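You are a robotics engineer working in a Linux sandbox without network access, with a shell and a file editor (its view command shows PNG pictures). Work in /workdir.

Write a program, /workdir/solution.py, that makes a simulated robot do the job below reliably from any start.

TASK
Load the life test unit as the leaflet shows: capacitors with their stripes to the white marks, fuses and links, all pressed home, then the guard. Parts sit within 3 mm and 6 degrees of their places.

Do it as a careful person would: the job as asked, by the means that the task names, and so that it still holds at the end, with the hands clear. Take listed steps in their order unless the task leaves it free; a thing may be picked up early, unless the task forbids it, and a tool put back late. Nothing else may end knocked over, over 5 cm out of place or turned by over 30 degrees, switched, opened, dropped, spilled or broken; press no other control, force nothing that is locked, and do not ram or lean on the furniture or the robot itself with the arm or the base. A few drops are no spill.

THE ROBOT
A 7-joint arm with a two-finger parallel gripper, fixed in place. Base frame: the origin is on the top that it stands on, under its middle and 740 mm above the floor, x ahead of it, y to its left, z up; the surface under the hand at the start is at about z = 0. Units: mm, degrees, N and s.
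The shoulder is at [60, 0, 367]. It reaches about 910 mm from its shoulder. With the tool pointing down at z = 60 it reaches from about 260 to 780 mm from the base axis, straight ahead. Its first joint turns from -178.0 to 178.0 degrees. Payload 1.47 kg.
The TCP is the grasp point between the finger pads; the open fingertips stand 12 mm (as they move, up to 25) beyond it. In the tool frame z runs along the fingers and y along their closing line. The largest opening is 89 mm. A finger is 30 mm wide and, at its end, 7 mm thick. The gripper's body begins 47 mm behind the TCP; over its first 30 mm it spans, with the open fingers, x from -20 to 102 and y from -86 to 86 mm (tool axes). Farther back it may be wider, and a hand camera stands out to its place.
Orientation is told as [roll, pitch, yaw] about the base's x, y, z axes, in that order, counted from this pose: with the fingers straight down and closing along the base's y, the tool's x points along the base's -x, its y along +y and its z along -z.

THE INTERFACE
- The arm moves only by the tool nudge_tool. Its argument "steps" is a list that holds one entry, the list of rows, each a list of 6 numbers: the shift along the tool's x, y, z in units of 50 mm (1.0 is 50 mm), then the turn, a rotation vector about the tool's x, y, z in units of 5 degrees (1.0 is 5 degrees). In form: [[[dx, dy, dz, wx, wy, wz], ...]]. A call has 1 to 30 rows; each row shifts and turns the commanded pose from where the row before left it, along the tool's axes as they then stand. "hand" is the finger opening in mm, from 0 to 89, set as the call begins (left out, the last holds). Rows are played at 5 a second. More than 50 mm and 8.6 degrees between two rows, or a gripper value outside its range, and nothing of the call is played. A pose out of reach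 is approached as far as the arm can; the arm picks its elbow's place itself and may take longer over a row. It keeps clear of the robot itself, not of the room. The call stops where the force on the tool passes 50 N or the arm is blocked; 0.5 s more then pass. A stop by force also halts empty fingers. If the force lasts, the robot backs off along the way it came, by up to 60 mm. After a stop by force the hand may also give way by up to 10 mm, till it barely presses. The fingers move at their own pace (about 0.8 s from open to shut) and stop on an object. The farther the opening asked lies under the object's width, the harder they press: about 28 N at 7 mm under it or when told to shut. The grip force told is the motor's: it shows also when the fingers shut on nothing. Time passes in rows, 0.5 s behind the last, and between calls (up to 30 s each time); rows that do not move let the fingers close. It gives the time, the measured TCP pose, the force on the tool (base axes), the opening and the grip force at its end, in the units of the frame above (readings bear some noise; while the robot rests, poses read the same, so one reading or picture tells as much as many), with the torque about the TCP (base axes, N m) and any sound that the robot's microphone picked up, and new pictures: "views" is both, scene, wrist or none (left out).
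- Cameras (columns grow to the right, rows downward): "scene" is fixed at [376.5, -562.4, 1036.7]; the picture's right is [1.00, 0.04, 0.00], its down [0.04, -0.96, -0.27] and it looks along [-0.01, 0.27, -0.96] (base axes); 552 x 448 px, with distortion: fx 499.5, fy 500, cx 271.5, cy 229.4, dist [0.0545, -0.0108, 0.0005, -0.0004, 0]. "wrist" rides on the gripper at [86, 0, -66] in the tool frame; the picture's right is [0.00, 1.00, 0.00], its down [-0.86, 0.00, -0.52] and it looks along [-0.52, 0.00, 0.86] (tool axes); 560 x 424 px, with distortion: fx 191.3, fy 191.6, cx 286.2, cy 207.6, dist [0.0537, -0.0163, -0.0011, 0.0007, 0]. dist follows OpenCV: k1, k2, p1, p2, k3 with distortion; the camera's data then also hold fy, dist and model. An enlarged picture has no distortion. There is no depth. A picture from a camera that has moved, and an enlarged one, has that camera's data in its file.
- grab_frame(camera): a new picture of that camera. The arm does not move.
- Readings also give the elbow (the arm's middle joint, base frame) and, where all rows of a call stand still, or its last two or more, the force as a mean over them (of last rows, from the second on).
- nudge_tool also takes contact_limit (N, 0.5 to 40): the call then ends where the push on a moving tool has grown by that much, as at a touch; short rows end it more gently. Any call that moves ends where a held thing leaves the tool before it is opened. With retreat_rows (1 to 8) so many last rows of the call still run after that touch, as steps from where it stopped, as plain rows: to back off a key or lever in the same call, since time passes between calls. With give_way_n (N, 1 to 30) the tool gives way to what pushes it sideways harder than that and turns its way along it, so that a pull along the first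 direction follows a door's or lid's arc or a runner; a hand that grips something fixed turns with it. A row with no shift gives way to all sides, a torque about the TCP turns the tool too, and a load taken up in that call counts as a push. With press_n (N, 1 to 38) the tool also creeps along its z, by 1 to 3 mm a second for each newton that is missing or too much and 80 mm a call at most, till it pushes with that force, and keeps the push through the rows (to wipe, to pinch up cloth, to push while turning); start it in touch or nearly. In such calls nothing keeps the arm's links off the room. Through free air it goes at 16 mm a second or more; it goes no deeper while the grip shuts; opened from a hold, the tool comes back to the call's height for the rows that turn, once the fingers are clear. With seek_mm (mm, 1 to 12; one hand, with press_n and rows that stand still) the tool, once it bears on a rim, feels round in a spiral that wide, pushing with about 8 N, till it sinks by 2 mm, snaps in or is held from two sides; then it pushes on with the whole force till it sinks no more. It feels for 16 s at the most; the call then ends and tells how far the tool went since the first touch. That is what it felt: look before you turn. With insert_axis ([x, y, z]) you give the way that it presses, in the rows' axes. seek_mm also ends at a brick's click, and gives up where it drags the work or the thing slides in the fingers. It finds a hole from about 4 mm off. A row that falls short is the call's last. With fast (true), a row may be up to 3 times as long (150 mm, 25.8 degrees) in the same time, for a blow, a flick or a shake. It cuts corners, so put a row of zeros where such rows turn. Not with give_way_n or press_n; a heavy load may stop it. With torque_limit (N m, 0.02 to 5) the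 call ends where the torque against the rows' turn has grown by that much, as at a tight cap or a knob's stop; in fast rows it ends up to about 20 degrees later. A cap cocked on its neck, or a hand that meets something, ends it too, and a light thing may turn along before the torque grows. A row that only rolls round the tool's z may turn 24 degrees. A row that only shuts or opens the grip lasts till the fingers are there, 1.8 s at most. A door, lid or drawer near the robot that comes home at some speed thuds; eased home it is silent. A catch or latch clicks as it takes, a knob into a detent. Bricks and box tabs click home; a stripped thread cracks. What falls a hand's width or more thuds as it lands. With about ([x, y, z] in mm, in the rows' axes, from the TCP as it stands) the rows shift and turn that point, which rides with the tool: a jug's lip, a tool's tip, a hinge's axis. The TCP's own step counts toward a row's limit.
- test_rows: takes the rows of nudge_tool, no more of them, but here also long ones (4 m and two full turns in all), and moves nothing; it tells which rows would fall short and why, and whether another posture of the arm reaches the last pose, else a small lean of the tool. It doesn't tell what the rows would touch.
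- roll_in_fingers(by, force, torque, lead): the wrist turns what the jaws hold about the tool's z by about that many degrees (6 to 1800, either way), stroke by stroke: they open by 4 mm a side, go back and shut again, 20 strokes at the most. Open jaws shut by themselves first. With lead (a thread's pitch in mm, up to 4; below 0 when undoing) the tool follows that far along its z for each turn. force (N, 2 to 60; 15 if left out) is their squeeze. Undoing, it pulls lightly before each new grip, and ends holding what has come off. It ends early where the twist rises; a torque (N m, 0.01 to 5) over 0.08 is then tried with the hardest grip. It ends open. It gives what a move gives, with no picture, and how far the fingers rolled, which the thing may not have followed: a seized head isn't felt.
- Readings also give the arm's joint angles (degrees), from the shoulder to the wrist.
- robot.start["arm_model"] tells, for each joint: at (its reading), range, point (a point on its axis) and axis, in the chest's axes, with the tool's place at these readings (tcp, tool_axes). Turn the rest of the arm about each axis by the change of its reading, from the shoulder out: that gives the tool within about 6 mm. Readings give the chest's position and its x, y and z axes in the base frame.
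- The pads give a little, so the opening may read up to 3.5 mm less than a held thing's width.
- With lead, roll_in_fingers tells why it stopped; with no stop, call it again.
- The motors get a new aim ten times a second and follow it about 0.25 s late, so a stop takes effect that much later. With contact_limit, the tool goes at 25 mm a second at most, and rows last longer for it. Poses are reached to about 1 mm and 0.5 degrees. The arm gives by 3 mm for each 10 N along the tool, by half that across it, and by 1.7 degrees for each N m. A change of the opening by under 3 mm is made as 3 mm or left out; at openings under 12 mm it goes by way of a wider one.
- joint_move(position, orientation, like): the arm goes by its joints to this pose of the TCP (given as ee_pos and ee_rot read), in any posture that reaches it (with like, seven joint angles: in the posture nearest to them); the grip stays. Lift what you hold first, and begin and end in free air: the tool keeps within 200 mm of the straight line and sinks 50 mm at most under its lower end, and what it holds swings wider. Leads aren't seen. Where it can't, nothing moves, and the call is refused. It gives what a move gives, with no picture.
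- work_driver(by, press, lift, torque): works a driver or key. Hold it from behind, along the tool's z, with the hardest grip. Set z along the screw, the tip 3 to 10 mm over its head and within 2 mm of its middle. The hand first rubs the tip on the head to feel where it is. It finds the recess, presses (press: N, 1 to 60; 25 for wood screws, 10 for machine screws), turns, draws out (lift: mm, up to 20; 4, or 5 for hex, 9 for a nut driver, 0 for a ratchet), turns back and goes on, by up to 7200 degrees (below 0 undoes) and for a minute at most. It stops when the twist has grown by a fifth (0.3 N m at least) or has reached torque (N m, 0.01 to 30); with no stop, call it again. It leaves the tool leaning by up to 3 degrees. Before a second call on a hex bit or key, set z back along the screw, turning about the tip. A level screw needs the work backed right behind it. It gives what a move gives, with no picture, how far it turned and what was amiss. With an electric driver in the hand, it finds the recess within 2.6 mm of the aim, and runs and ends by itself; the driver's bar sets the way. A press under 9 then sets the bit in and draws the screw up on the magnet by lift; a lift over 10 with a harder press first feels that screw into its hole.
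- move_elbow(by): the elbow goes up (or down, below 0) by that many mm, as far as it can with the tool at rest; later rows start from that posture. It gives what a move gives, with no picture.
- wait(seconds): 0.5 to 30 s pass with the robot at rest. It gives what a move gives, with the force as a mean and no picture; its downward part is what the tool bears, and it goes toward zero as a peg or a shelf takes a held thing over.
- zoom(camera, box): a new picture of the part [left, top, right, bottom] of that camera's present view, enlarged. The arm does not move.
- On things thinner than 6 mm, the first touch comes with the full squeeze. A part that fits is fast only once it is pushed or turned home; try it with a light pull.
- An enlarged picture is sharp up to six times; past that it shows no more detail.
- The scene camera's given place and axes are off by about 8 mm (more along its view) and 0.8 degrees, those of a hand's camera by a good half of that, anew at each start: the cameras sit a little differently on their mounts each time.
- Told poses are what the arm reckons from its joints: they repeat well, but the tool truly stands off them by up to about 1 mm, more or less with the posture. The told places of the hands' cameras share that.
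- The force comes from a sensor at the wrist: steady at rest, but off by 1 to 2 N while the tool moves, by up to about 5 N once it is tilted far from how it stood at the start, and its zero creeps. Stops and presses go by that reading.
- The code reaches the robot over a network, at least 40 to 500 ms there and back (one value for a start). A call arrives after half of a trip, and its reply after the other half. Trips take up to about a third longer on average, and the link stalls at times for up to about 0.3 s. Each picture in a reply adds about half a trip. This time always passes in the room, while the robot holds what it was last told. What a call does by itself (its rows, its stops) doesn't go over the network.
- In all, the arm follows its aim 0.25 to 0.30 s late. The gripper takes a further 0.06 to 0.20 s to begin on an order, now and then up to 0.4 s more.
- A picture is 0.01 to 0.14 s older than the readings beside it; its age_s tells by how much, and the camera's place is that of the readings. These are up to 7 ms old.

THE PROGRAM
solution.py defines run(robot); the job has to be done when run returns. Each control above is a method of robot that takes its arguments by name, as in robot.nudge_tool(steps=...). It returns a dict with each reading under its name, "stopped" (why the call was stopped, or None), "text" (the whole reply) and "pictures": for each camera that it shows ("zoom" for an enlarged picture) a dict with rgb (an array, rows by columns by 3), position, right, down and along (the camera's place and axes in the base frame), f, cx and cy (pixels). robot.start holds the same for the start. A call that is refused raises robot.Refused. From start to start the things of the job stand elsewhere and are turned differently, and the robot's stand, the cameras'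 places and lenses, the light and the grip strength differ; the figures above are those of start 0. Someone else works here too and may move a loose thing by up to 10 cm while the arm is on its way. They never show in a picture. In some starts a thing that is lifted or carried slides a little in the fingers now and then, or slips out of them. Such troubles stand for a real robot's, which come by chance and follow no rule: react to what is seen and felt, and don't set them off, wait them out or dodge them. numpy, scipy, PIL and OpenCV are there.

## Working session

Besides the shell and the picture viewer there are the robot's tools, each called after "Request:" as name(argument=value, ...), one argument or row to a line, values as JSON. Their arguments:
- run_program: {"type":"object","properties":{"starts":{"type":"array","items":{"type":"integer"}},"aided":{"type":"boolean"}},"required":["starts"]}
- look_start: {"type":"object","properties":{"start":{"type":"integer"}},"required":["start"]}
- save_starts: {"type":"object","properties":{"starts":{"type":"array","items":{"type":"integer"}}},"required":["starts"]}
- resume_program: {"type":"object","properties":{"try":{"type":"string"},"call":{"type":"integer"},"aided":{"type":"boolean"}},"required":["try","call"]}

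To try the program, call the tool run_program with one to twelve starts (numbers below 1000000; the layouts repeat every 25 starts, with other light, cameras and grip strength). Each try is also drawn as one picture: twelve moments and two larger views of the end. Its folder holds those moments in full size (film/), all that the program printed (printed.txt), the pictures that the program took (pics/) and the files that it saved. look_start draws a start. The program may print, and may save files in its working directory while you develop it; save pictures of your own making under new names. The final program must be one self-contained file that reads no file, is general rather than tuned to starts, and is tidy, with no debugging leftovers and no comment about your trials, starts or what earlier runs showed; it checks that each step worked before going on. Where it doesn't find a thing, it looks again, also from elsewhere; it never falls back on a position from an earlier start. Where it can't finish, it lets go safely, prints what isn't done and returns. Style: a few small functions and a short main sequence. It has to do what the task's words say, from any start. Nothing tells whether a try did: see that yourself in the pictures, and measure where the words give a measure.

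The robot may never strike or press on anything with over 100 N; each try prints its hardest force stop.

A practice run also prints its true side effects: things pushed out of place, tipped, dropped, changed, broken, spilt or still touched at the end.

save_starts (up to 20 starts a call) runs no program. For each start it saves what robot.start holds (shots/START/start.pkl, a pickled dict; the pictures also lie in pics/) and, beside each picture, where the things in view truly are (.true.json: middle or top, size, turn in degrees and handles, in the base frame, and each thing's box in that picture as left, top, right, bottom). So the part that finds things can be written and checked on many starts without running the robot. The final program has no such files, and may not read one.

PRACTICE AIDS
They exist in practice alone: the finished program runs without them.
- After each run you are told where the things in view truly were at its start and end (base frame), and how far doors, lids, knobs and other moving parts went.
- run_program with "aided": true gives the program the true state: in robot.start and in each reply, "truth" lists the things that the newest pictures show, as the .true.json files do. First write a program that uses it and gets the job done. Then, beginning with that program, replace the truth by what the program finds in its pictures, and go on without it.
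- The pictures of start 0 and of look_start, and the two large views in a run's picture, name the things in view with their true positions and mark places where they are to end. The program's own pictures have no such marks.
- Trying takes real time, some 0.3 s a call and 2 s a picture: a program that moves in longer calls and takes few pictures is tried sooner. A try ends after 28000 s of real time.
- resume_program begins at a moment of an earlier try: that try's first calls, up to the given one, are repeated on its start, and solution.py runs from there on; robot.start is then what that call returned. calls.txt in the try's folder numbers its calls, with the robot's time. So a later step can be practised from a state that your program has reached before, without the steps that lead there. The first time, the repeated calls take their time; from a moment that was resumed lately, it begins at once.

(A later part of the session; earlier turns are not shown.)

```bash
cd /workdir; cat src/f_*.py src/g_*.py
```

```text
# ---------------------------------------------------------------- fitting a part's pose to pictures

# Rows of skin: point, normal times area, material. Rows of edges: point, length along it, the two normals.
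Shape = namedtuple("Shape", "skin edges")
BODY, STRIPE, LID, PIN = range(4)


def edge_rows(a, b, first, second):
    count = int(norm(b - a) / 3.5) + 1
    return [np.r_[a + (b - a) * (i + 0.5) / count, (b - a) / count, first, second] for i in range(count)]


def convex_piece(corners, spacing):
    """Points spread over the hull of these corners, and the hull's edges."""
    hull = ConvexHull(corners)
    normals, (a, b, c) = hull.equations[:, :3], np.swapaxes(corners[hull.simplices], 0, 1)
    count = int(hull.area / spacing ** 2)
    face = np.searchsorted(np.cumsum(norm(np.cross(b - a, c - a)) / 2), (np.arange(count) + 0.5) * hull.area / count)
    u, v = np.sort(np.arange(1, count + 1)[:, None] * [0.7548777, 0.5698403] % 1, 1).T[..., None]
    skin = np.c_[a[face] * u + b[face] * (v - u) + c[face] * (1 - v), normals[face] * hull.area / count]
    edges = []
    for i, (triangle, neighbours) in enumerate(zip(hull.simplices, hull.neighbors)):
        for k, j in enumerate(neighbours):
            start, end = corners[np.delete(triangle, k)]
            if i < j and normals[i] @ normals[j] < 0.9999 and norm(end - start) > 1.9:
                edges += edge_rows(start, end, normals[i], normals[j])
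    return skin, np.array(edges).reshape(-1, 12)


def capacitor_markings(radius, top):
    """The borders of the stripe, of the bare lid and of the white tab on it."""
    rows = []
    for a, b in zip(circle(radius + 0.1, 1.5 - top, [-21, 21]), circle(radius + 0.1, top - 1.5, [-21, 21])):
        rows += edge_rows(a, b, a * [1, 1, 0] / radius, np.zeros(3))
    lid = circle(0.74 * radius, top + 0.1, np.arange(30, 331, 15))
    tab = np.array([(-4, 5.5 - radius), (-4, 1 - radius), (4, 1 - radius), (4, 5.5 - radius), (-4, 5.5 - radius)])
    for path in (lid, np.c_[tab, np.full(5, top + 0.4)]):
        for a, b in zip(path, path[1:]):
            rows += edge_rows(a, b, UP, np.zeros(3))
    return np.array(rows)


@cache
def shape_of(kind):
    half, bevel, signs = np.array(kind.size) / 2, kind.bevel, grid([-1, 1], [-1, 1], [-1, 1])
    low, tip = -half[2], -half[2] - kind.pin_length
    if kind.family == "capacitor":
        corners = [circle(half[0] - a, side * (half[2] - b)) for a, b in ((0, bevel), (bevel, 0)) for side in (-1, 1)]
        pins = [np.vstack([circle(0.9, z, np.arange(0, 360, 60)) for z in (low, tip)]) + [0, y, 0] for y in (-5, 5)]
    else:
        spokes = grid([0, 1], [0, 1], [0, 1])[1:]
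        corners = [sign * (half - bevel + bevel * spokes / norm(spokes)[:, None]) for sign in signs]
        pins = {"fuse": [grid([x - 4.1, x + 4.1], [-0.5, 0.5], [low, tip]) for x in (-8, 8)], "guard": [],
                "link": [np.vstack([circle(2, z, np.arange(0, 360, 45)) for z in (low, tip + 1)]) + [x, 0, 0]
                         for x in (-9.5, 9.5)]}[kind.family]
    pieces = [convex_piece(np.vstack(corners), np.sqrt(half[0] * half[2]) / 4)] + [convex_piece(pin, 3.2) for pin in pins]
    skin, edges = (np.vstack(rows) for rows in zip(*pieces))
    x, y, z = skin[:, :3].T
    material = np.where(z < low - 0.01, PIN, BODY)
    if kind.family == "capacitor":
        material[(z > half[2] - 0.01) & (np.hypot(x, y) < 0.74 * half[0])] = LID
        material[(y < 5 - half[0]) & (np.abs(x) < 0.34 * half[0]) & (z > low + bevel)] = STRIPE
        edges = np.vstack([edges, capacitor_markings(half[0], half[2])])
    return Shape(np.c_[skin, material], edges)


def unhidden(kind, points, eyes):
    """False for those points of the pins that lie behind the body."""
    half = np.array(kind.size) / 2
    under, above = -half[2] - points[:, 2], eyes[:, 2] - points[:, 2]
    crossing = points[:, :2] + (eyes - points)[:, :2] * (under / np.maximum(above, 1e-6))[:, None]
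    inside = norm(crossing) < half[0] if kind.family == "capacitor" else (np.abs(crossing) < half[:2]).all(1)
    return (under < 0.01) | ~inside


def carry(poses, points):
    """Carry each point by a pose of its own."""
    return np.einsum("nij,nj->ni", poses[:, :3, :3], points) + poses[:, :3, 3]


class Evidence:
    """What one view tells about a part of this kind: its colours and its edges."""

    def __init__(self, view, kind, place):
        self.view, self.kind, self.shape = copy(view), kind, shape_of(kind)
        self.scale = view.f / view.depth(place)
        smooth = blur(view.rgb, max(0.7, 0.2 * self.scale))
        red, blue, light = tints(smooth)
        self.body, white = shade(smooth, kind.colour), shade(smooth, "white")
        pin = shade(smooth, "gold" if kind is LINK else "metal")
        self.materials = np.dstack([2 * self.body - 1, 1.5 * white - self.body - 0.5, 0.3 - 1.3 * self.body,
                                    1.5 * pin - self.body - 0.3])
        if kind.family == "fuse":
            self.materials[..., BODY] = np.maximum(self.materials[..., BODY], ramp(light, 235, 248) - 1.05)
        self.tones = np.dstack([red, blue, 0.6 * np.log(light + 8)])
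        dx, dy = (cv2.Sobel(self.tones, -1, *order, scale=self.scale / 8) for order in ((1, 0), (0, 1)))
        xx, xy, yy = (dx * dx).sum(2), (dx * dy).sum(2), (dy * dy).sum(2)
        grain = np.dstack([xx - yy, 2 * xy]) / (xx + yy + 0.02)[..., None]
        self.grains = {width: blur(grain, width * self.scale) * np.hypot(1, 1.6 * width) for width in (1.2, 0.4)}

    def outline(self, poses):
        """The edges that show for each pose: its index, the points, their pixels and the edges' run in pixels."""
        edges, eyes = self.shape.edges, apply(inverse(poses), [self.view.pose[:3, 3]])[:, 0]
        first, second = (eyes @ n.T > (edges[:, :3] * n).sum(1) for n in (edges[:, 6:9], edges[:, 9:]))
        which, row = np.nonzero(first != second)
        keep = unhidden(self.kind, edges[row, :3], eyes[which])
        which, edges = which[keep], edges[row[keep]]
        pixels = self.view.project(carry(poses[which], edges[:, :3]))
        return which, edges[:, :3], pixels, self.view.project(carry(poses[which], edges[:, :3] + edges[:, 3:6])) - pixels

    def score(self, poses, width):
        skin, eyes = self.shape.skin, apply(inverse(poses), [self.view.pose[:3, 3]])[:, 0]
        areas = (eyes @ skin[:, 3:6].T - (skin[:, :3] * skin[:, 3:6]).sum(1)) / norm(eyes)[:, None]
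        which, row = np.nonzero(areas > 0)
        values = sample(self.materials, self.view.project(carry(poses[which], skin[row, :3])))
        values = values[np.arange(len(row)), skin[row, 6].astype(int)] * unhidden(self.kind, skin[row, :3], eyes[which])
        facing = areas[which, row] / norm(skin[:, 3:6])[row]
        region = np.bincount(which, values * areas[which, row] * np.where(values < 0, ramp(facing, 0, 0.45), 1), len(poses))
        which, _, pixels, run = self.outline(poses)
        double = np.c_[run[:, 1] ** 2 - run[:, 0] ** 2, -2 * run[:, 0] * run[:, 1]] / (norm(run) + 1e-6)[:, None]
        along = (sample(self.grains[width], pixels) * double).sum(1) / self.scale
        return region + 4 * np.bincount(which, along - 0.25 * norm(run) / self.scale, len(poses))

    def misses(self, T, reach):
        """For each edge point its place, image normal, the way (mm) to the edge found within reach, and weights."""
        _, points, pixels, run = self.outline(T[None])
        normals = run[:, ::-1] * [1, -1] / (norm(run) + 1e-6)[:, None]
        steps = np.arange(-reach - 0.2, reach + 0.21, 0.1)
        lines = pixels[:, None] + normals[:, None] * steps[:, None] * self.scale
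        tones = sum(sample(self.tones, lines + run[:, None] * s) for s in (-0.25, 0, 0.25)) / 3
        slope = norm(tones[:, 4:] - tones[:, :-4]) / 0.4
        crest = np.c_[np.zeros(len(slope), bool), (slope[:, 1:-1] >= slope[:, :-2]) & (slope[:, 1:-1] > slope[:, 2:])]
        best = (np.sqrt(slope[:, :-1]) * crest * np.exp(-0.5 * (steps[2:-3] / reach) ** 2)).argmax(1)
        a, b, c = (slope[np.arange(len(best)), np.maximum(best + k, 0)] for k in (-1, 0, 1))
        way = steps[2 + best] + 0.05 * (a - c) / np.minimum(a - 2 * b + c, -1e-6)
        lengths = norm(run) / self.scale * self.view.shows(pixels, 3)
        return points, normals, way, lengths, ramp(b, 0.04, 0.15) * (best > 0)


def climb(score, poses, spreads, width, brood=14):
    """Improve each pose by random steps of shrinking size; returns the poses and scores, best first."""
    for spread in spreads:
        steps = RANDOM.normal(size=(len(poses), brood, 6)) * spread * np.array([1, 1, 1, 4, 4, 4])
        steps[:, 0] = 0
        steps[:, 1::2] *= 0.4
        young = poses[:, None] @ twist(steps)
        scores = score(young.reshape(-1, 4, 4), width).reshape(len(poses), brood)
        poses = young[np.arange(len(poses)), scores.argmax(1)]
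    return poses[np.argsort(-scores.max(1))], np.sort(scores.max(1))[::-1]


def likenesses(kind):
    """The turns that leave a part's body looking nearly the same."""
    if kind.family == "capacitor":
        return (turn("y", [0, 180])[:, None] @ turn("z", np.arange(0, 360, 15))).reshape(-1, 4, 4)
    return turn("y", [0, 90, 180, 270])


def polish(evidences, T, prior=None):
    """Draw the pose onto the edges; also tells for each view the share of the outline that has an edge under it.

    Views may slide a little against each other, as the arm's told poses are not exact.
    `prior` maps poses to further residuals, each scaled so that 1 counts like an edge point 1 mm off.
    """
    probes, count = twist(np.vstack([np.zeros(6), 0.01 * np.eye(6)])), len(evidences)
    slides = np.zeros(2 * count)
    for reach in (1.8, 1.6, 1.2, 0.8, 0.8, 0.6, 0.6):
        rows, support = [], []
        for evidence, own in zip(evidences, np.eye(count)):
            points, normals, way, lengths, strength = evidence.misses(T, reach)
            moved = (evidence.view.project(apply(T @ probes, points)) * normals).sum(2) / evidence.scale
            weights = np.sqrt(lengths / 3 * strength / (1 + (way / reach * 3) ** 2))
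            rows.append(np.c_[100 * (moved[1:] - moved[0]).T, np.kron(own, normals), way] * weights[:, None])
            support.append((lengths * strength * (np.abs(way) < 0.4)).sum() / max(lengths.sum(), 60))
        if prior:
            extra = prior(T @ probes)
            rows.append(np.c_[100 * (extra[1:] - extra[0]).T, np.zeros((len(extra[0]), 2 * count)), -extra[0]])
        stiffness = np.r_[[0.1] * 3, [0.03] * 3, [0.8 if count > 1 else 100] * 2 * count]
        rows = np.vstack(rows + [np.c_[np.diag(stiffness), -stiffness * np.r_[np.zeros(6), slides]]])
        step = np.linalg.lstsq(rows[:, :-1], rows[:, -1], rcond=None)[0]
        T, slides = T @ twist(step[:6]), slides + step[6:]
        for evidence, slide in zip(evidences, step[6:].reshape(-1, 2)):
            evidence.view.centre = evidence.view.centre + slide * evidence.scale
    return T, np.array(support)


Fit = namedtuple("Fit", "pose support colour margin")


def colour_share(evidence, T):
    """How much of the body that faces the camera has the part's colour."""
    skin = evidence.shape.skin
    eye = apply(inverse(T), [evidence.view.pose[:3, 3]])
    areas = np.maximum(((eye - skin[:, :3]) * skin[:, 3:6]).sum(1), 0) * (skin[:, 6] == BODY)
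    return np.average(sample(evidence.body, evidence.view.project(apply(T, skin[:, :3]))), weights=areas)


def fit_part(views, kind, place, radius):
    """A part near this place, in any attitude, from two or more views; `margin` is its lead over the reversed pose."""
    evidences = [Evidence(view, kind, place) for view in views]

    def score(poses, width):
        return sum(evidence.score(poses, width) for evidence in evidences)

    offsets = grid(*[np.arange(-radius, radius + 1, 2.0)] * 2, np.arange(-20, 21, 2.0))
    mass = sum(sample(blur(e.body, 7 * e.scale), e.view.project(place + offsets)) for e in evidences)
    middle = place + offsets[(mass / len(views) - 0.15 * (norm(offsets) / radius) ** 2).argmax()]
    poses = pose(Rotation.random(1200, RANDOM).as_matrix(), middle + 2.5 * RANDOM.normal(size=(1200, 3)))
    poses, _ = climb(score, poses[np.argsort(-score(poses, 1.2))[:30]], np.geomspace(3.5, 1.2, 9), 1.2)
    for count, width, spreads in ((8, 1.2, np.geomspace(1.5, 0.5, 7)), (4, 0.4, np.geomspace(0.8, 0.25, 7))):
        twins = poses[:count, None] @ likenesses(kind)
        scores = score(twins.reshape(-1, 4, 4), width).reshape(count, 2, -1)
        twins = twins.reshape(count, 2, -1, 4, 4)[np.arange(count)[:, None], [0, 1], scores.argmax(2)]
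        poses, scores = climb(score, twins.reshape(-1, 4, 4), spreads, width)
    reverse = scores[poses[:, :3, 2] @ poses[0, :3, 2] < 0.5]
    T, support = polish(evidences, poses[0])
    return Fit(T, support, np.array([colour_share(e, T) for e in evidences]), scores[0] - reverse.max(initial=-999))


def refit(view, kind, T, prior, spread):
    """Follow a known part in one view. It is taken to be about where it was, unless another pose fits clearly better.

    `prior(poses, trust)` gives residuals that hold what one view can't tell.
    """
    evidence = Evidence(view, kind, T[:3, 3])

    def score(poses, width):
        return evidence.score(poses, width) - 25 * (prior(poses, 0.2) ** 2).sum(1)

    stayed, (support,) = polish([evidence], T, lambda poses: prior(poses, 1))
    if support < 0.85:
        poses, _ = climb(score, np.repeat(T[None], 12, 0), np.geomspace(spread, 0.6, 10), 1.2)
        poses, _ = climb(score, poses[:4], np.geomspace(0.6, 0.2, 5), 0.4)
        moved, (better,) = polish([evidence], poses[0], lambda poses: prior(poses, 0.2))
        if better > support + 0.1:
            stayed, support = moved, better
    return Fit(stayed, support, colour_share(evidence, stayed), 0)


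# ---------------------------------------------------------------- choosing grips

Grips = namedtuple("Grips", "pose width cost firm")
Goals = namedtuple("Goals", "pose cost most_lean")
Move = namedtuple("Move", "grip width opening firm way_in goal way_out postures cost")
HOVER, LEAD_IN, PECKS = 45.0, 5.5, 40


@cache
def square_grips(kind):
    """Tool poses in the part's frame, with the width held and a cost that grows as the pads' hold shrinks."""
    width, depth, height = kind.size
    if kind.family == "capacitor":
        sides = [(turn("z", a), width, (2.5, height / 2 - 1), 0) for a in range(0, 360, 15)]
    else:
        sides = ([(turn("z", a), depth, (width / 2 - 1, height / 2 - 1), 0) for a in (0, 180)]
                 + [(turn("z", a), width, (depth / 2 - 1, height / 2 - 1), 0) for a in (90, 270)]
                 + [(shift(z=-kind.pin_length / 2) @ turn("x", a), height + kind.pin_length, (10, 1.5), 5) for a in (90, 270)])
    step = 15 if kind.family == "capacitor" else 7.5
    lean, aside, reach = grid(np.arange(0, 360, step), np.arange(-20, 21, 4), np.arange(-10, 15, step / 4)).T
    poses, widths, costs = [], [], []
    for side, held, patch, extra in sides:
        tools = turn("y", lean) @ pose(DOWN) @ shift(aside, 0, reach - fingertip(held))
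        face = grid(np.linspace(-0.85, 0.85, 7) * patch[0], [0], np.linspace(-0.92, 0.92, 13) * patch[1])
        x, _, z = np.moveaxis(apply(inverse(tools), face), -1, 0)
        on = (np.abs(x) < 15) & (z < fingertip(held) - 0.5) & (z > -5)
        count = np.maximum(on.sum(1), 1)
        spread = np.sqrt(12 * sum((v * v * on).sum(1) / count - ((v * on).sum(1) / count) ** 2 for v in (x, z)) + 1e-6)
        good = (spread > 8) & (on.mean(1) > 0.17)
        if kind is GUARD:
            good &= gap_of(hand_spheres(held), side @ tools, part_solids(kind, np.eye(4))[1:]) > 2.5
        poses.append(side @ tools[good])
        widths.append(np.full(good.sum(), held))
        costs.append((extra + 2 * (1 - on.mean(1)) ** 2 + 3 * ramp(spread, 17, 8) + np.abs(aside) / 25)[good])
    return Grips(*map(np.concatenate, (poses, widths, costs)), True)


def levelling(kind, T):
    """The turn about a leaning capacitor's axis that brings its x axis uppermost."""
    return np.degrees(np.arctan2(T[2, 1], T[2, 0])) if kind.family == "capacitor" and abs(T[2, 2]) < 0.98 else 0


def firm_grips(part):
    grips = square_grips(part.kind)
    return grips._replace(pose=turn("z", levelling(part.kind, part.pose)) @ grips.pose)


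def pinches(part):
    """Grips on any two spots that face each other: good enough to carry the part, as it lies, out of a tight place."""
    shape = shape_of(part.kind)
    points = np.vstack([shape.skin[:, :3], shape.edges[:, :3]])
    on_pin = points[:, 2] < -part.kind.size[2] / 2 - 0.1
    yaw, lean, roll = grid(np.arange(0, 360, 10), np.arange(-45, 46, 15), [-15, 0, 15]).T
    tools = inverse(pose(part.pose[:3, :3])) @ turn("z", yaw) @ turn("y", lean) @ turn("x", roll) @ pose(DOWN)
    x, y, z = np.moveaxis(apply(inverse(tools), points).astype(np.float32), -1, 0)
    poses, widths, costs = [], [], []
    for aside, reach in grid(np.arange(-28, 29, 4), np.arange(-11, 11, 2.5)):
        inset = np.minimum(15 - np.abs(x - aside), reach - z)
        outer, spots, good = [], [], True
        for side in (y, -y):
            outer.append(np.where(inset > -1, side, -99).max(1))
            near = np.exp(np.where(inset > 2, 2 * (side - outer[-1][:, None]), -60))
            good &= near.max(1) > 0.1
            spots.append(near @ np.c_[points, on_pin] / near.sum(1, keepdims=True))
        width, line = outer[0] + outer[1], (spots[0] - spots[1])[:, :3]
        skew = np.degrees(np.arccos(np.clip((line * tools[:, :3, 1]).sum(1) / (norm(line) + 1e-6), -1, 1)))
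        good &= (skew < 27) & (width > 6)
        poses.append((tools @ shift(aside, (outer[0] - outer[1]) / 2, reach - fingertip(np.maximum(width, 0))))[good])
        widths.append(width[good].round())
        costs.append((3 + skew / 12 + norm((spots[0] + spots[1])[:, :3]) / 16 + 1.5 * (spots[0] + spots[1])[:, 3])[good])
    return Grips(*map(np.concatenate, (poses, widths, costs)), False)


def lean_of(tools):
    return np.degrees(np.arccos(np.clip(-tools[..., 2, 2], -1, 1)))


def strain(tools):
    """A rough cost of tool poses for the arm, from the lean and from where the wrist must be."""
    wrist = apply(tools, [(0, 0, -260)])[..., 0, :] - [60, 0, 367]
    return ((lean_of(tools) / 55) ** 2 + 4 * ramp(norm(wrist), 560, 760)
            + 4 * ramp(norm(wrist[..., :2]), 300, 120) + 100 * (norm(wrist) > 800))


def hand_gaps(tools, widths, slack, solids, sweep=True):
    """The gap round the hand at each pose; its body has to keep 5 mm more than the fingers."""
    gaps = np.zeros(len(tools))
    for width in np.unique(widths):
        fingers = finger_spheres(width + slack, width if sweep else None)
        gaps[widths == width] = gap_of(np.vstack([fingers, PALM + [0, 0, 0, 5]]), tools[widths == width], solids)
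    return gaps


def ways_back(tools, widths, slack, solids):
    """For each pose the better way to back off, upwards between the fingers or along the tool, and its gap."""
    along, across = -tools[:, :3, 2], tools[:, :3, 1]
    upwards = UP - across * across[:, 2:]
    ways = np.stack([upwards / norm(upwards)[:, None], along])
    gaps = np.array([np.min([hand_gaps(pose(p=way * far) @ tools, widths, slack, solids, False) - 0.05 * far
                             for far in (7, 16, 28, HOVER)], 0) for way in ways])
    best = (gaps[1] > gaps[0] + 2) & (gaps[0] < 3)
    return ways[best.astype(int), np.arange(len(tools))], gaps[best.astype(int), np.arange(len(tools))]


def plan_move(hand, grips, start, goals, floor, solids, misses):
    """The best way found to take a part from its pose to one of the goals with one grip, or None.

    Grips like those that have missed before count as worse.
    """
    arm, joints, (goals, goal_costs, most_lean) = hand.arm, hand.joints, goals
    picks = start @ grips.pose
    tips, tilts = apply(grips.pose, grid([-16, 16], [0], [24.5])), np.unique(goals[:, 2].round(3), axis=0).T
    above_board = (tips @ tilts[:3] + tilts[3]).min(1) > floor[-1].pose[2, 3] + floor[-1].half[2] + 0.5
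    upright = -grips.pose[:, :3, 2] @ tilts[:3] > np.cos(np.radians(most_lean + 0.5))
    usable = np.flatnonzero((above_board & upright).any(1) & (lean_of(picks) < 70) & (np.abs(picks[:, 2, 1]) < 0.6)
                            & ((tips @ start[2, :3]).min(1) + start[2, 3] > -1.5))
    usable = usable[hand_gaps(picks[usable], grips.width[usable], 5, floor) > 0.9]
    for slack in (10, 5):
        gaps = hand_gaps(picks[usable], grips.width[usable], slack, solids)
        free = usable[gaps > 0.5]
        costs = grips.cost[free] + strain(picks[free]) + 2 * ramp(gaps[gaps > 0.5], 4, 0) + 2 * np.abs(picks[free, 2, 1])
        for miss in misses:
            far, angle = apart(miss, picks[free])
            costs += 2 * ramp(far / 15 + angle / 30, 1.5, 0)
        keep = np.argsort(costs + RANDOM.random(len(costs)))[:60000 // len(goals)]
        free, costs = free[keep], costs[keep]
        puts = goals[None] @ grips.pose[free, None]
        totals = costs[:, None] + goal_costs + strain(puts) + 100 * (lean_of(puts) > most_lean + 0.5)
        order = np.argsort((totals + RANDOM.random(totals.shape)).ravel())[:(totals < 100).sum()]
        for batch in np.array_split(order, len(order) // 400 + 1)[:12]:
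            i, j = np.unravel_index(batch, totals.shape)
            gaps = hand_gaps(puts[i, j], grips.width[free[i]], 6, floor + solids)
            total = totals[i, j] + 2 * ramp(gaps, 4, 0)
            best = np.flatnonzero(gaps > 1)[:40]
            i, j, total = free[i[best]], j[best], total[best]
            if not len(best):
                continue
            ends = [picks[i], goals[j] @ grips.pose[i]]
            (way_in, gap_in), (way_out, gap_out) = (ways_back(tools, grips.width[i], room, floor + solids)
                                                    for tools, room in zip(ends, (slack, 6)))
            postures = []
            for tools, way in zip(ends, (way_in, way_out)):
                q, cost = arm.postures(tools, floor + solids, joints)
                q, arrived = arm.solve(pose(p=way * HOVER) @ tools, q, 12)
                total = total + cost / 2 + np.where(arrived, 0, np.inf)
                postures.append(q)
            total[np.minimum(gap_in, gap_out) < 0] = np.inf
            k = total.argmin()
            if np.isfinite(total[k]):
                width = grips.width[i[k]]
                return Move(grips.pose[i[k]], width, width + slack, grips.firm, way_in[k], goals[j[k]], way_out[k],
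                            [q[k] for q in postures], total[k] + (slack < 10))
    return None
```

```bash
cd /workdir; cat src/h_*.py src/i_*.py
```

```text
# ---------------------------------------------------------------- what is where

class Part:
    def __init__(self, kind, T):
        self.kind, self.pose = kind, T

    @property
    def place(self):
        return self.pose[:3, 3]


class Bench:
    """The robot's picture of the bench, and the looks that keep it true."""

    def __init__(self, hand, eye):
        self.hand, self.eye = hand, eye
        self.unit = self.kit = self.leaflet = None
        self.level = 0.0
        self.parts, self.filled, self.views, self.rejected = [], [], [], []

    def floor(self):
        return [block(self.kit, 0, 0, 4000, 4000, -200, 0)] + kit_solids(self.kit)[:1]

    def fitted_solids(self):
        return [part_solids(socket.kind, seat(self.unit, socket))[0] for socket in self.filled]

    def obstacles(self, *left_out):
        return (kit_solids(self.kit)[1:] + unit_solids(self.unit) + self.fitted_solids() + leaflet_solids(self.leaflet) + STAND
                + [solid for part in self.parts if part not in left_out for solid in part_solids(part.kind, part.pose)])

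    def solids(self, *left_out):
        return self.floor() + self.obstacles(*left_out)

    def glance(self):
        """Rough places of the unit, the board and the leaflet from the scene camera."""
        view = self.eye.scene()
        score, unit = search_unit(view, flat(*view.at_height(view.centre, 0)[:2], 0), 450)
        if score < 0.3:
            raise Setback("the unit is not in the scene picture")
        self.unit, self.kit = unit, search_kit([view], unit)[1]
        self.leaflet = search_leaflet([view], self.kit)[1] @ shift(y=-25)

    def calibrate(self):
        views, seen = [], []

        def fresh(tools):
            return -np.minimum(np.min([apart(T, tools)[1] for T in seen], 0), 75) / 25 if seen else 0

        for sights in [[sight(0, 0)]] + [[sight(28, bearing + d) for d in (-25, 0, 25)] for bearing in range(0, 360, 90)]:
            with suppress(Setback):
                views.append(self.eye.look(apply(self.unit, [(0, -10, 35)])[0], 215, sights, [240, 280], self.solids(), fresh))
                seen.append(self.hand.pose)
        self.eye.mount, self.unit, self.eye.gains = calibrate(views, self.unit)
        self.level = np.clip(self.unit[2, 3], -1.5, 1.5)

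    def find_unit(self):
        """Look at the unit anew; tells how far it has shifted."""
        before = self.unit
        landmarks = [mark for socket in SOCKETS for mark in socket_landmarks(socket)[socket in self.filled:]]
        for _ in range(3):
            view = self.eye.look(apply(self.unit, [(0, -10, 35)])[0], 240, sights_round(0, 12), [250, 300], self.solids())
            score, rough = search_unit(view, self.unit, 110, np.arange(-30, 31, 5))
            far, angle = apart(self.unit, rough)
            note("find_unit", score, far, angle)
            if far > 2 or angle > 1.2:
                self.unit = rough
            if score > 0.3 and far < 25:
                self.unit = align([view], self.unit, landmarks, (3, 1.5), 1)
                return apart(before, self.unit)[0]
        raise Setback("the unit is not where it was")

    def survey(self, leans=(0, 15, 30), aside=0):
        """Picture the whole board and the table round it."""
        self.views, self.rejected = [], []
        for x, y in [(-280, -85), (-280, 150), (0, 150), (0, -85), (280, -85), (280, 150)]:
            with suppress(Setback):
                point = apply(self.kit, [(x + aside, y, 15)])[0]
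                self.views.append(self.eye.look(point, 380, sights_round(*leans), [330, 400], self.solids()))
        if len(self.views) < 3:
            raise Setback("the board can't be looked over")
        guess = flat(*self.kit[:2, 3], heading(self.kit), self.level)
        self.kit = align(self.views, search_kit(self.views, guess, 110, np.arange(-12, 13, 3))[1], holder_landmarks(), (5, 2.5))
        self.leaflet = search_leaflet(self.views, self.kit)[1]

    def measure(self, kind, place, radius=16):
        """Look at a part from several sides till its pose is sure."""
        views, used = [], []

        def fresh(tools):
            sights = place - (tools @ self.eye.on_tool)[:, :3, 3]
            return 25 * np.maximum(sights / norm(sights)[:, None] @ np.transpose(used) - 0.72, 0).max(1) if used else 0

        while len(views) < 5:
            views.append(self.eye.look(place, 50 + 2 * radius, sights_round(0, 15, 32, 45), [190, 240], self.solids(), fresh))
            used.append((place - views[-1].pose[:3, 3]) / norm(place - views[-1].pose[:3, 3]))
            if len(views) < 2:
                continue
            fit = fit_part(views, kind, place, radius)
            lowest = apply(fit.pose, shape_of(kind).skin[:, :3])[:, 2].min()
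            good = (fit.support > 0.7) & (fit.colour.max() > 0.35) & (lowest > (45 if kind is GUARD else -4.5))
            note("measure", kind, fit, views)
            if good.sum() >= 2 and kind is GUARD:
                return flat(*fit.pose[:2, 3], heading(fit.pose), fit.pose[2, 3])
            if good.sum() >= 2 and (fit.margin > 120 or len(views) > 3):
                return fit.pose
            if not good.any() and (len(views) > 2 or fit.colour.max() < 0.2 or lowest < -7):
                break
        raise Setback(f"no {name_of(kind)} is there")

    def remeasure(self, part):
        self.parts.remove(part)
        part.pose = self.measure(part.kind, part.place)
        self.parts.append(part)

    def loose(self, kind):
        return [part for part in self.parts if part.kind is kind]

    def lacking(self, kind):
        """How many parts of this kind are neither fitted nor known."""
        wanted = 1 if kind is GUARD else sum(socket.kind is kind and socket not in self.filled for socket in SOCKETS)
        return wanted - len(self.loose(kind))

    def spots(self, kind, on_unit=False):
        """The places in the last survey that look like a part of this kind, likeliest first."""
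        fixed = unit_solids(self.unit)[7:12] if on_unit else unit_solids(self.unit)[:7] + kit_solids(self.kit)[1:] * (kind is LINK)
        others = fixed + self.fitted_solids() + leaflet_solids(self.leaflet) + STAND
        others += [part_solids(part.kind, part.pose)[0] for part in self.parts if part.kind is not kind]
        places = spot_parts(self.views, kind, self.kit, 72 if kind is GUARD else 50 if on_unit else 19, others)
        return places[distance(unit_solids(self.unit)[0], places) < 25] if on_unit else places

    def find(self, kind, on_unit=False):
        """Measure the likeliest places till no part of this kind is lacking."""
        if self.lacking(kind) <= 0:
            return
        for place in self.spots(kind, on_unit)[:self.lacking(kind) + len(self.loose(kind)) + 3]:
            taken = [part.place for part in self.parts if part.kind is not GUARD] + [p for k, p in self.rejected if k is kind]
            if self.lacking(kind) <= 0 or any(norm((place - p)[:2]) < 14 for p in taken):
                continue
            self.rejected.append((kind, place))
            with suppress(Setback):
                T = self.measure(kind, place)
                known = [part.place for part in self.parts] + [solid.pose[:3, 3] for solid in self.fitted_solids()]
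                if all(norm(T[:3, 3] - p) > 8 for p in known):
                    self.parts.append(Part(kind, T))

    def take_stock(self):
        """Look the bench over, forget the parts that have left their places and find all that are lacking."""
        for leans, aside in [((0, 15, 30), 0), ((15, 30), 70), ((30, 40), -70)]:
            self.survey(leans, aside)
            for kind in KINDS:
                places = self.spots(kind)[:12, :2] if self.loose(kind) else []
                self.parts = [part for part in self.parts if part.kind is not kind or (norm(places - part.place[:2]) < 11).any()]
            for on_unit in (False, True):
                for kind in KINDS:
                    self.find(kind, on_unit)
            note("stock", [(name_of(kind), self.lacking(kind)) for kind in KINDS if self.lacking(kind)])
            if not any(self.lacking(kind) > 0 for kind in KINDS):
                return


# ---------------------------------------------------------------- handling a part

def resting(T):
    """A prior for a part that lies as before, but may have been shifted and turned on the bench."""
    def residuals(poses, trust):
        change = poses - T
        return np.c_[1.5 * change[:, 2, 3], 15 * change[:, 2, :3], 0.1 * trust * change[:, :2, 3], 3 * trust * change[:, 0, :3]]
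    return residuals


def clamped(kind, tool, grip, lens):
    """A prior for a part that is squared by the pads, but may have slid and turned between them."""
    ray = inverse(grip)[:3, 3] - lens

    def residuals(poses, trust):
        held = inverse(tool) @ poses
        change = held - inverse(grip)
        square = held[:, 1, 2:3] if kind.family == "capacitor" else (held[:, :3, :3] @ grip[:3, 1])[:, ::2]
        return np.c_[20 * square, change[:, :3, 3] * [0.25 * trust, 0.2, 0.25 * trust], 1.8 * trust * change[:, :3, 3] @ ray / norm(ray),
                     25 * trust * change[:, :3, 2], 1.5 * trust * change[:, :3, 0]]
    return residuals


class Worker:
    """Takes parts up, puts them down and presses them home."""

    def __init__(self, bench):
        self.bench, self.hand, self.eye = bench, bench.hand, bench.eye
        self.part = self.grip = self.first_grip = self.width = self.firm = None
        self.way_out, self.misses = UP, []

    @property
    def held_pose(self):
        return self.hand.pose @ inverse(self.grip)

    @property
    def holding(self):
        return self.part is not None and self.hand.width > (self.width - 3 if self.firm else 0.55 * self.width)

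    def glide(self, target, pace=20.0):
        """A straight move that has to meet nothing."""
        stopped = self.hand.line(target, pace, contact_limit=7)
        if stopped:
            raise Setback(f"the hand met something: {stopped}")

    def settle(self, target):
        """Go to the target, and once more by what is then missing."""
        self.glide(target)
        self.hand.rest()
        far, angle = apart(self.hand.pose, target)
        note("settle", untwist(inverse(target) @ self.hand.pose).round(2))
        if far > 3 or angle > 2:
            raise Setback("the hand did not get to its place")
        if far > 0.6 or angle > 0.4:
            self.hand.aim = self.hand.pose
            self.glide(target)

    def take(self, part, move):
        hand = self.hand
        self.misses.append(part.pose @ move.grip)
        hand.grip(move.opening)
        hand.travel(pose(p=move.way_in * HOVER) @ part.pose @ move.grip, self.bench.solids(), move.postures[0])
        hand.rest()
        view = self.eye.snap(part.place, 100 if part.kind is GUARD else 80)
        fit = refit(view, part.kind, part.pose, resting(part.pose), 2)
        far, angle = apart(part.pose, fit.pose)
        note("hover", part.kind, fit, far, angle, [view])
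        if fit.support < 0.45 or far > 3.5 or angle > 7:
            self.misses.pop()
            raise Moved(part)
        part.pose = pose(p=(fit.pose - part.pose)[:3, 3] * [1, 1, 0]) @ part.pose
        tool, self.way_out = part.pose @ move.grip, move.way_in
        stopped = hand.line(pose(p=move.way_in * 8) @ tool, contact_limit=4) or hand.line(tool, 1.5, contact_limit=3)
        note("down", bool(stopped), (hand.pose - tool)[:3, 3], hand.reading["ft_force"], probe(hand, move.way_in) if stopped else "")
        if (hand.pose - tool)[:3, 3] @ move.way_in > 3:
            raise Setback("the fingers landed on something")
        if stopped:
            hand.line(pose(p=0.8 * move.way_in) @ hand.pose)
        hand.grip(0)
        note("grip", hand.width, move.width, hand.reading["grasp_force"], hand.reading["ft_force"])
        if not (-3.5 if move.firm else -0.45 * move.width) < hand.width - move.width < (2 if move.firm else 4):
            raise Setback("the grip is not on the part")
        self.part, self.width, self.firm = part, hand.width, move.firm
        self.bench.parts.remove(part)
        self.hold(inverse(part.pose) @ hand.pose)
        self.first_grip = self.grip
        hand.line(pose(p=move.way_in * 12) @ hand.aim, 3)
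        hand.line(pose(p=move.way_in * (HOVER - 12)) @ hand.aim, 10)
        self.check_hold()
        self.misses.pop()

    def hold(self, grip):
        self.grip = grip
        corners = grid(*[np.linspace(-1, 1, 7 if self.part.kind is GUARD else 3)] * 3)
        points = [apply(solid.pose, corners * solid.half) for solid in part_solids(self.part.kind, inverse(grip))]
        self.hand.load = np.insert(np.vstack(points), 3, 1.0, axis=1)

    def check_hold(self):
        """See how the part sits in the fingers now."""
        self.hand.rest()
        if not self.holding:
            raise Setback("the part has slipped out")
        if not self.firm:
            return
        kind, expected = self.part.kind, self.hand.pose @ inverse(self.first_grip)
        view = self.eye.snap(expected[:3, 3], 70)
        tool = self.eye.tool_at(view)
        fit = refit(view, kind, expected, clamped(kind, tool, self.first_grip, self.eye.on_tool[:3, 3]), 3)
        note("held", kind, fit, untwist(inverse(expected) @ fit.pose).round(1), [view])
        if fit.support < 0.5:
            raise Setback("the part in the fingers can't be made out")
        self.hold(inverse(fit.pose) @ tool)
        far, angle = apart(self.first_grip, self.grip)
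        if far > 2.5 or angle > 4:
            self.first_grip = self.grip

    def carry(self, move, back=0):
        """Bring the held part over its goal, or so much farther back along the tool."""
        hand = self.hand
        above = shift(z=HOVER - back / 2) @ move.goal @ self.grip @ shift(z=-back)
        (posture,), (arrived,) = hand.arm.solve(above[None], move.postures[1][None], 15)
        hand.travel(above, self.bench.solids(), posture if arrived else None)
        self.way_out = UP
        self.check_hold()

    def sight_socket(self, socket):
        """The socket's offset as seen from this posture, and the covariance of what stays unsure in the aim."""
        unit = self.bench.unit
        middle = apply(unit, [socket[1:]])[0]
        view = self.eye.snap(middle, 90)
        points, pixels = spot(view, unit, socket_landmarks(socket), 4)
        ray = middle - view.pose[:3, 3]
        along = np.outer(ray[:2], ray[:2]) / norm(ray) ** 2
        offset, spread = np.zeros(2), 1.0 * np.eye(2) + 1.5 * along
        if len(points):
            seen = np.mean([view.at_height(u, p[2]) - p for p, u in zip(apply(unit, points), pixels)], 0)[:2]
            offset, spread = seen - (1 - ramp(-ray[2] / norm(ray), 0.4, 0.7)) * along @ seen, 0.3 * np.eye(2) + 1.5 * along
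        note("sight", socket, len(points), offset, -ray[2] / norm(ray), [view])
        return shift(*offset), spread

    def feel_in(self, goal, rim, play, spread):
        """Peck lightly at the likeliest places till the part sinks in; a miss stands `rim` mm above the goal."""
        hand, places = self.hand, grid(*[np.arange(-4.5, 4.6, 0.25)] * 2)
        chance = (1 + (places @ np.linalg.inv(spread) * places).sum(1) / 5) ** -3.5
        covers = np.exp(-0.5 * (norm(places[:, None] - places) / (0.8 * play)) ** 2)
        self.glide(shift(z=rim + 18) @ goal @ self.grip)
        self.settle(shift(z=rim + 3.5) @ goal @ self.grip)
        for peck in range(PECKS):
            aim = shift(*places[(covers @ chance).argmax()]) @ goal @ self.grip
            if peck:
                hand.line(shift(z=max(2, rim + 2.5 - at[2])) @ hand.aim, 3)
                if peck % 8 == 0:
                    self.check_hold()
                hand.aim = hand.pose
                hand.line(pose(p=(aim - hand.pose)[:3, 3] * [1, 1, 0]) @ pose(aim[:3, :3], hand.pose[:3, 3]))
            for force in (1.5, 4, 6):
                hand.line(shift(z=rim - 7) @ aim, 0.6, contact_limit=force)
                at = (self.held_pose - goal)[:3, 3]
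                note("peck", force, at, bool(hand.reading["stopped"]), hand.reading["ft_force"], hand.reading["wrist_torque"])
                if at[2] < rim - 3:
                    return
                if at[2] > rim - (-1 if force < 2 else 0.7):
                    break
            if at[2] > rim + 3 or not self.holding:
                break
            chance *= 1 - 0.9 * np.exp(-0.5 * (norm(places - at[:2]) / play) ** 4)
        raise Setback(f"the {name_of(self.part.kind)} does not go in")

    def sink(self, goal, force):
        """Lower the held part till it bears, a little past the goal at most; tells how high it stays."""
        self.hand.line(shift(z=(goal - self.held_pose)[2, 3] - 3) @ self.hand.pose, 0.8, contact_limit=force)
        note("sink", (self.held_pose - goal)[:3, 3], bool(self.hand.reading["stopped"]), self.hand.reading["ft_force"])
        return (self.held_pose - goal)[2, 3]

    def release(self, way):
        hand, part = self.hand, self.part
        part.pose = self.held_pose
        hand.grip(self.width + 7)
        self.part, self.way_out, hand.load = None, way, hand.load[:0]
        self.bench.parts.append(part)
        self.glide(pose(p=way * HOVER) @ hand.pose)

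    def set_down(self, part, move):
        """Move a part to a ring or to a free place."""
        self.take(part, move)
        self.carry(move)
        if part.kind.family == "capacitor" and move.goal[2, 2] > 0.9 and move.firm:
            self.feel_in(move.goal, part.kind.pin_length, 2.0, 1.5 * np.eye(2))
        else:
            self.glide(shift(z=7 if move.firm else 18) @ move.goal @ self.grip)
        if self.sink(move.goal, 2) > 3 and move.firm:
            raise Setback(f"the {name_of(part.kind)} does not come down on its place")
        self.release(move.way_out)

    def plug(self, part, move, socket):
        """Bring a part into its socket, as deep as the grip allows."""
        self.take(part, move)
        self.carry(move, 40)
        offset, spread = self.sight_socket(socket)
        goal = offset @ move.goal
        if part.kind.family == "capacitor":
            self.feel_in(goal, COLLAR_TOP - PCB_TOP, 1.0, spread)
        else:
            self.feel_in(goal, LEAD_IN, 0.6, spread)
        self.sink(goal, 14 if lean_of(self.hand.pose) < 25 else 3.5)
        self.release(move.way_out)

    def press(self, part, socket):
        """Press a part home with the shut fingertips; tells whether it went down to its seat."""
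        hand, home, solids = self.hand, seat(self.bench.unit, socket), self.bench.solids()
        tools = home @ shift(z=part.kind.size[2] / 2 + fingertip(0)) @ turn("z", [90, 270, 60, 120, 240, 300, 0, 180]) @ pose(DOWN)
        postures, costs = hand.arm.postures(shift(z=HOVER) @ tools, solids, hand.joints)
        best = np.argmin(costs + [0, 0, 0.2, 0.2, 0.2, 0.2, 1, 1])
        hand.travel(shift(z=HOVER) @ tools[best], solids, postures[best] if np.isfinite(costs[best]) else None)
        self.way_out = UP
        hand.grip(0)
        note("before press", [self.eye.snap(home[:3, 3], 80)])
        self.glide(shift(z=15) @ tools[best])
        hand.line(shift(z=-4) @ tools[best], 1.5, contact_limit=2.5)
        touch = hand.pose
        note("touch", (touch - tools[best])[:3, 3], hand.reading["ft_force"])
        if not hand.reading["stopped"]:
            raise Setback(f"the {name_of(part.kind)} is not in its socket")
        firm = self.push()
        height = (hand.pose - tools[best])[2, 3]
        hand.line(pose(p=(hand.pose - touch)[:3, 3] * [0, 0, 1]) @ touch, 4)
        hand.line(shift(z=HOVER) @ tools[best], 15)
        hand.rest()
        view = self.eye.snap(home[:3, 3], 80)
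        fit = refit(view, part.kind, home, resting(home), 2)
        note("home", part.kind, fit, firm, height, untwist(inverse(home) @ fit.pose).round(1), [view])
        if fit.support > 0.6:
            part.pose = fit.pose
        else:
            self.bench.remeasure(part)
        return firm and abs(height) < 2.2

    def push(self):
        """Push down harder step by step, till a snap is heard or the force is full; tells whether it came to that.

        The arm gives outwards under the load, so each step also takes out the sideways force.
        """
        hand, start = self.hand, self.hand.pose[:3, 3]
        zero, force = hand.rest(), np.zeros(3)
        inwards = (hand.arm.points[0] - start) * [1, 1, 0]
        for _ in range(22):
            depth = np.clip((39 - force[2]) / 3.5, 0.8, 2.2)
            step = (0.3 * inwards / norm(inwards) * (force[2] > 1) - UP) * depth + 0.15 * force * [1, 1, 0]
            reply = hand.step(step)
            force = np.array(reply["ft_force"]) - zero
            note("  push", (hand.aim[:3, 3] - start).round(1), (hand.pose[:3, 3] - start).round(1), force.round(1), "snap" in reply["text"], reply.get("heard"))
            if reply["stopped"] or norm((hand.pose[:3, 3] - start)[:2]) > 5:
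                break
            if force[2] > 37.5 or "snap" in reply["text"]:
                return True
        return False

    def cover(self, guard, move):
        """Set the guard down between its tabs."""
        self.take(guard, move)
        self.carry(move)
        self.settle(shift(z=14) @ move.goal @ self.grip)
        height = self.sink(move.goal, 6)
        if height > 2.5:
            raise Setback("the guard does not go down between its tabs")
        self.release(move.way_out)

    def back_off(self):
        """After a setback: lay a held part back where it was taken, let go and lift the hand clear."""
        hand = self.hand
        hand.aim = hand.pose
        if self.holding:
            with suppress(Setback):
                hand.line(shift(z=25) @ hand.pose, 5)
                hand.travel(shift(z=HOVER) @ self.part.pose @ self.grip, self.bench.solids())
            self.sink(self.part.pose, 2)
            self.way_out = UP
        self.part, hand.load = None, hand.load[:0]
        hand.grip(min(hand.width + 7, 89))
        hand.line(pose(p=self.way_out * HOVER) @ hand.pose, contact_limit=10)
```

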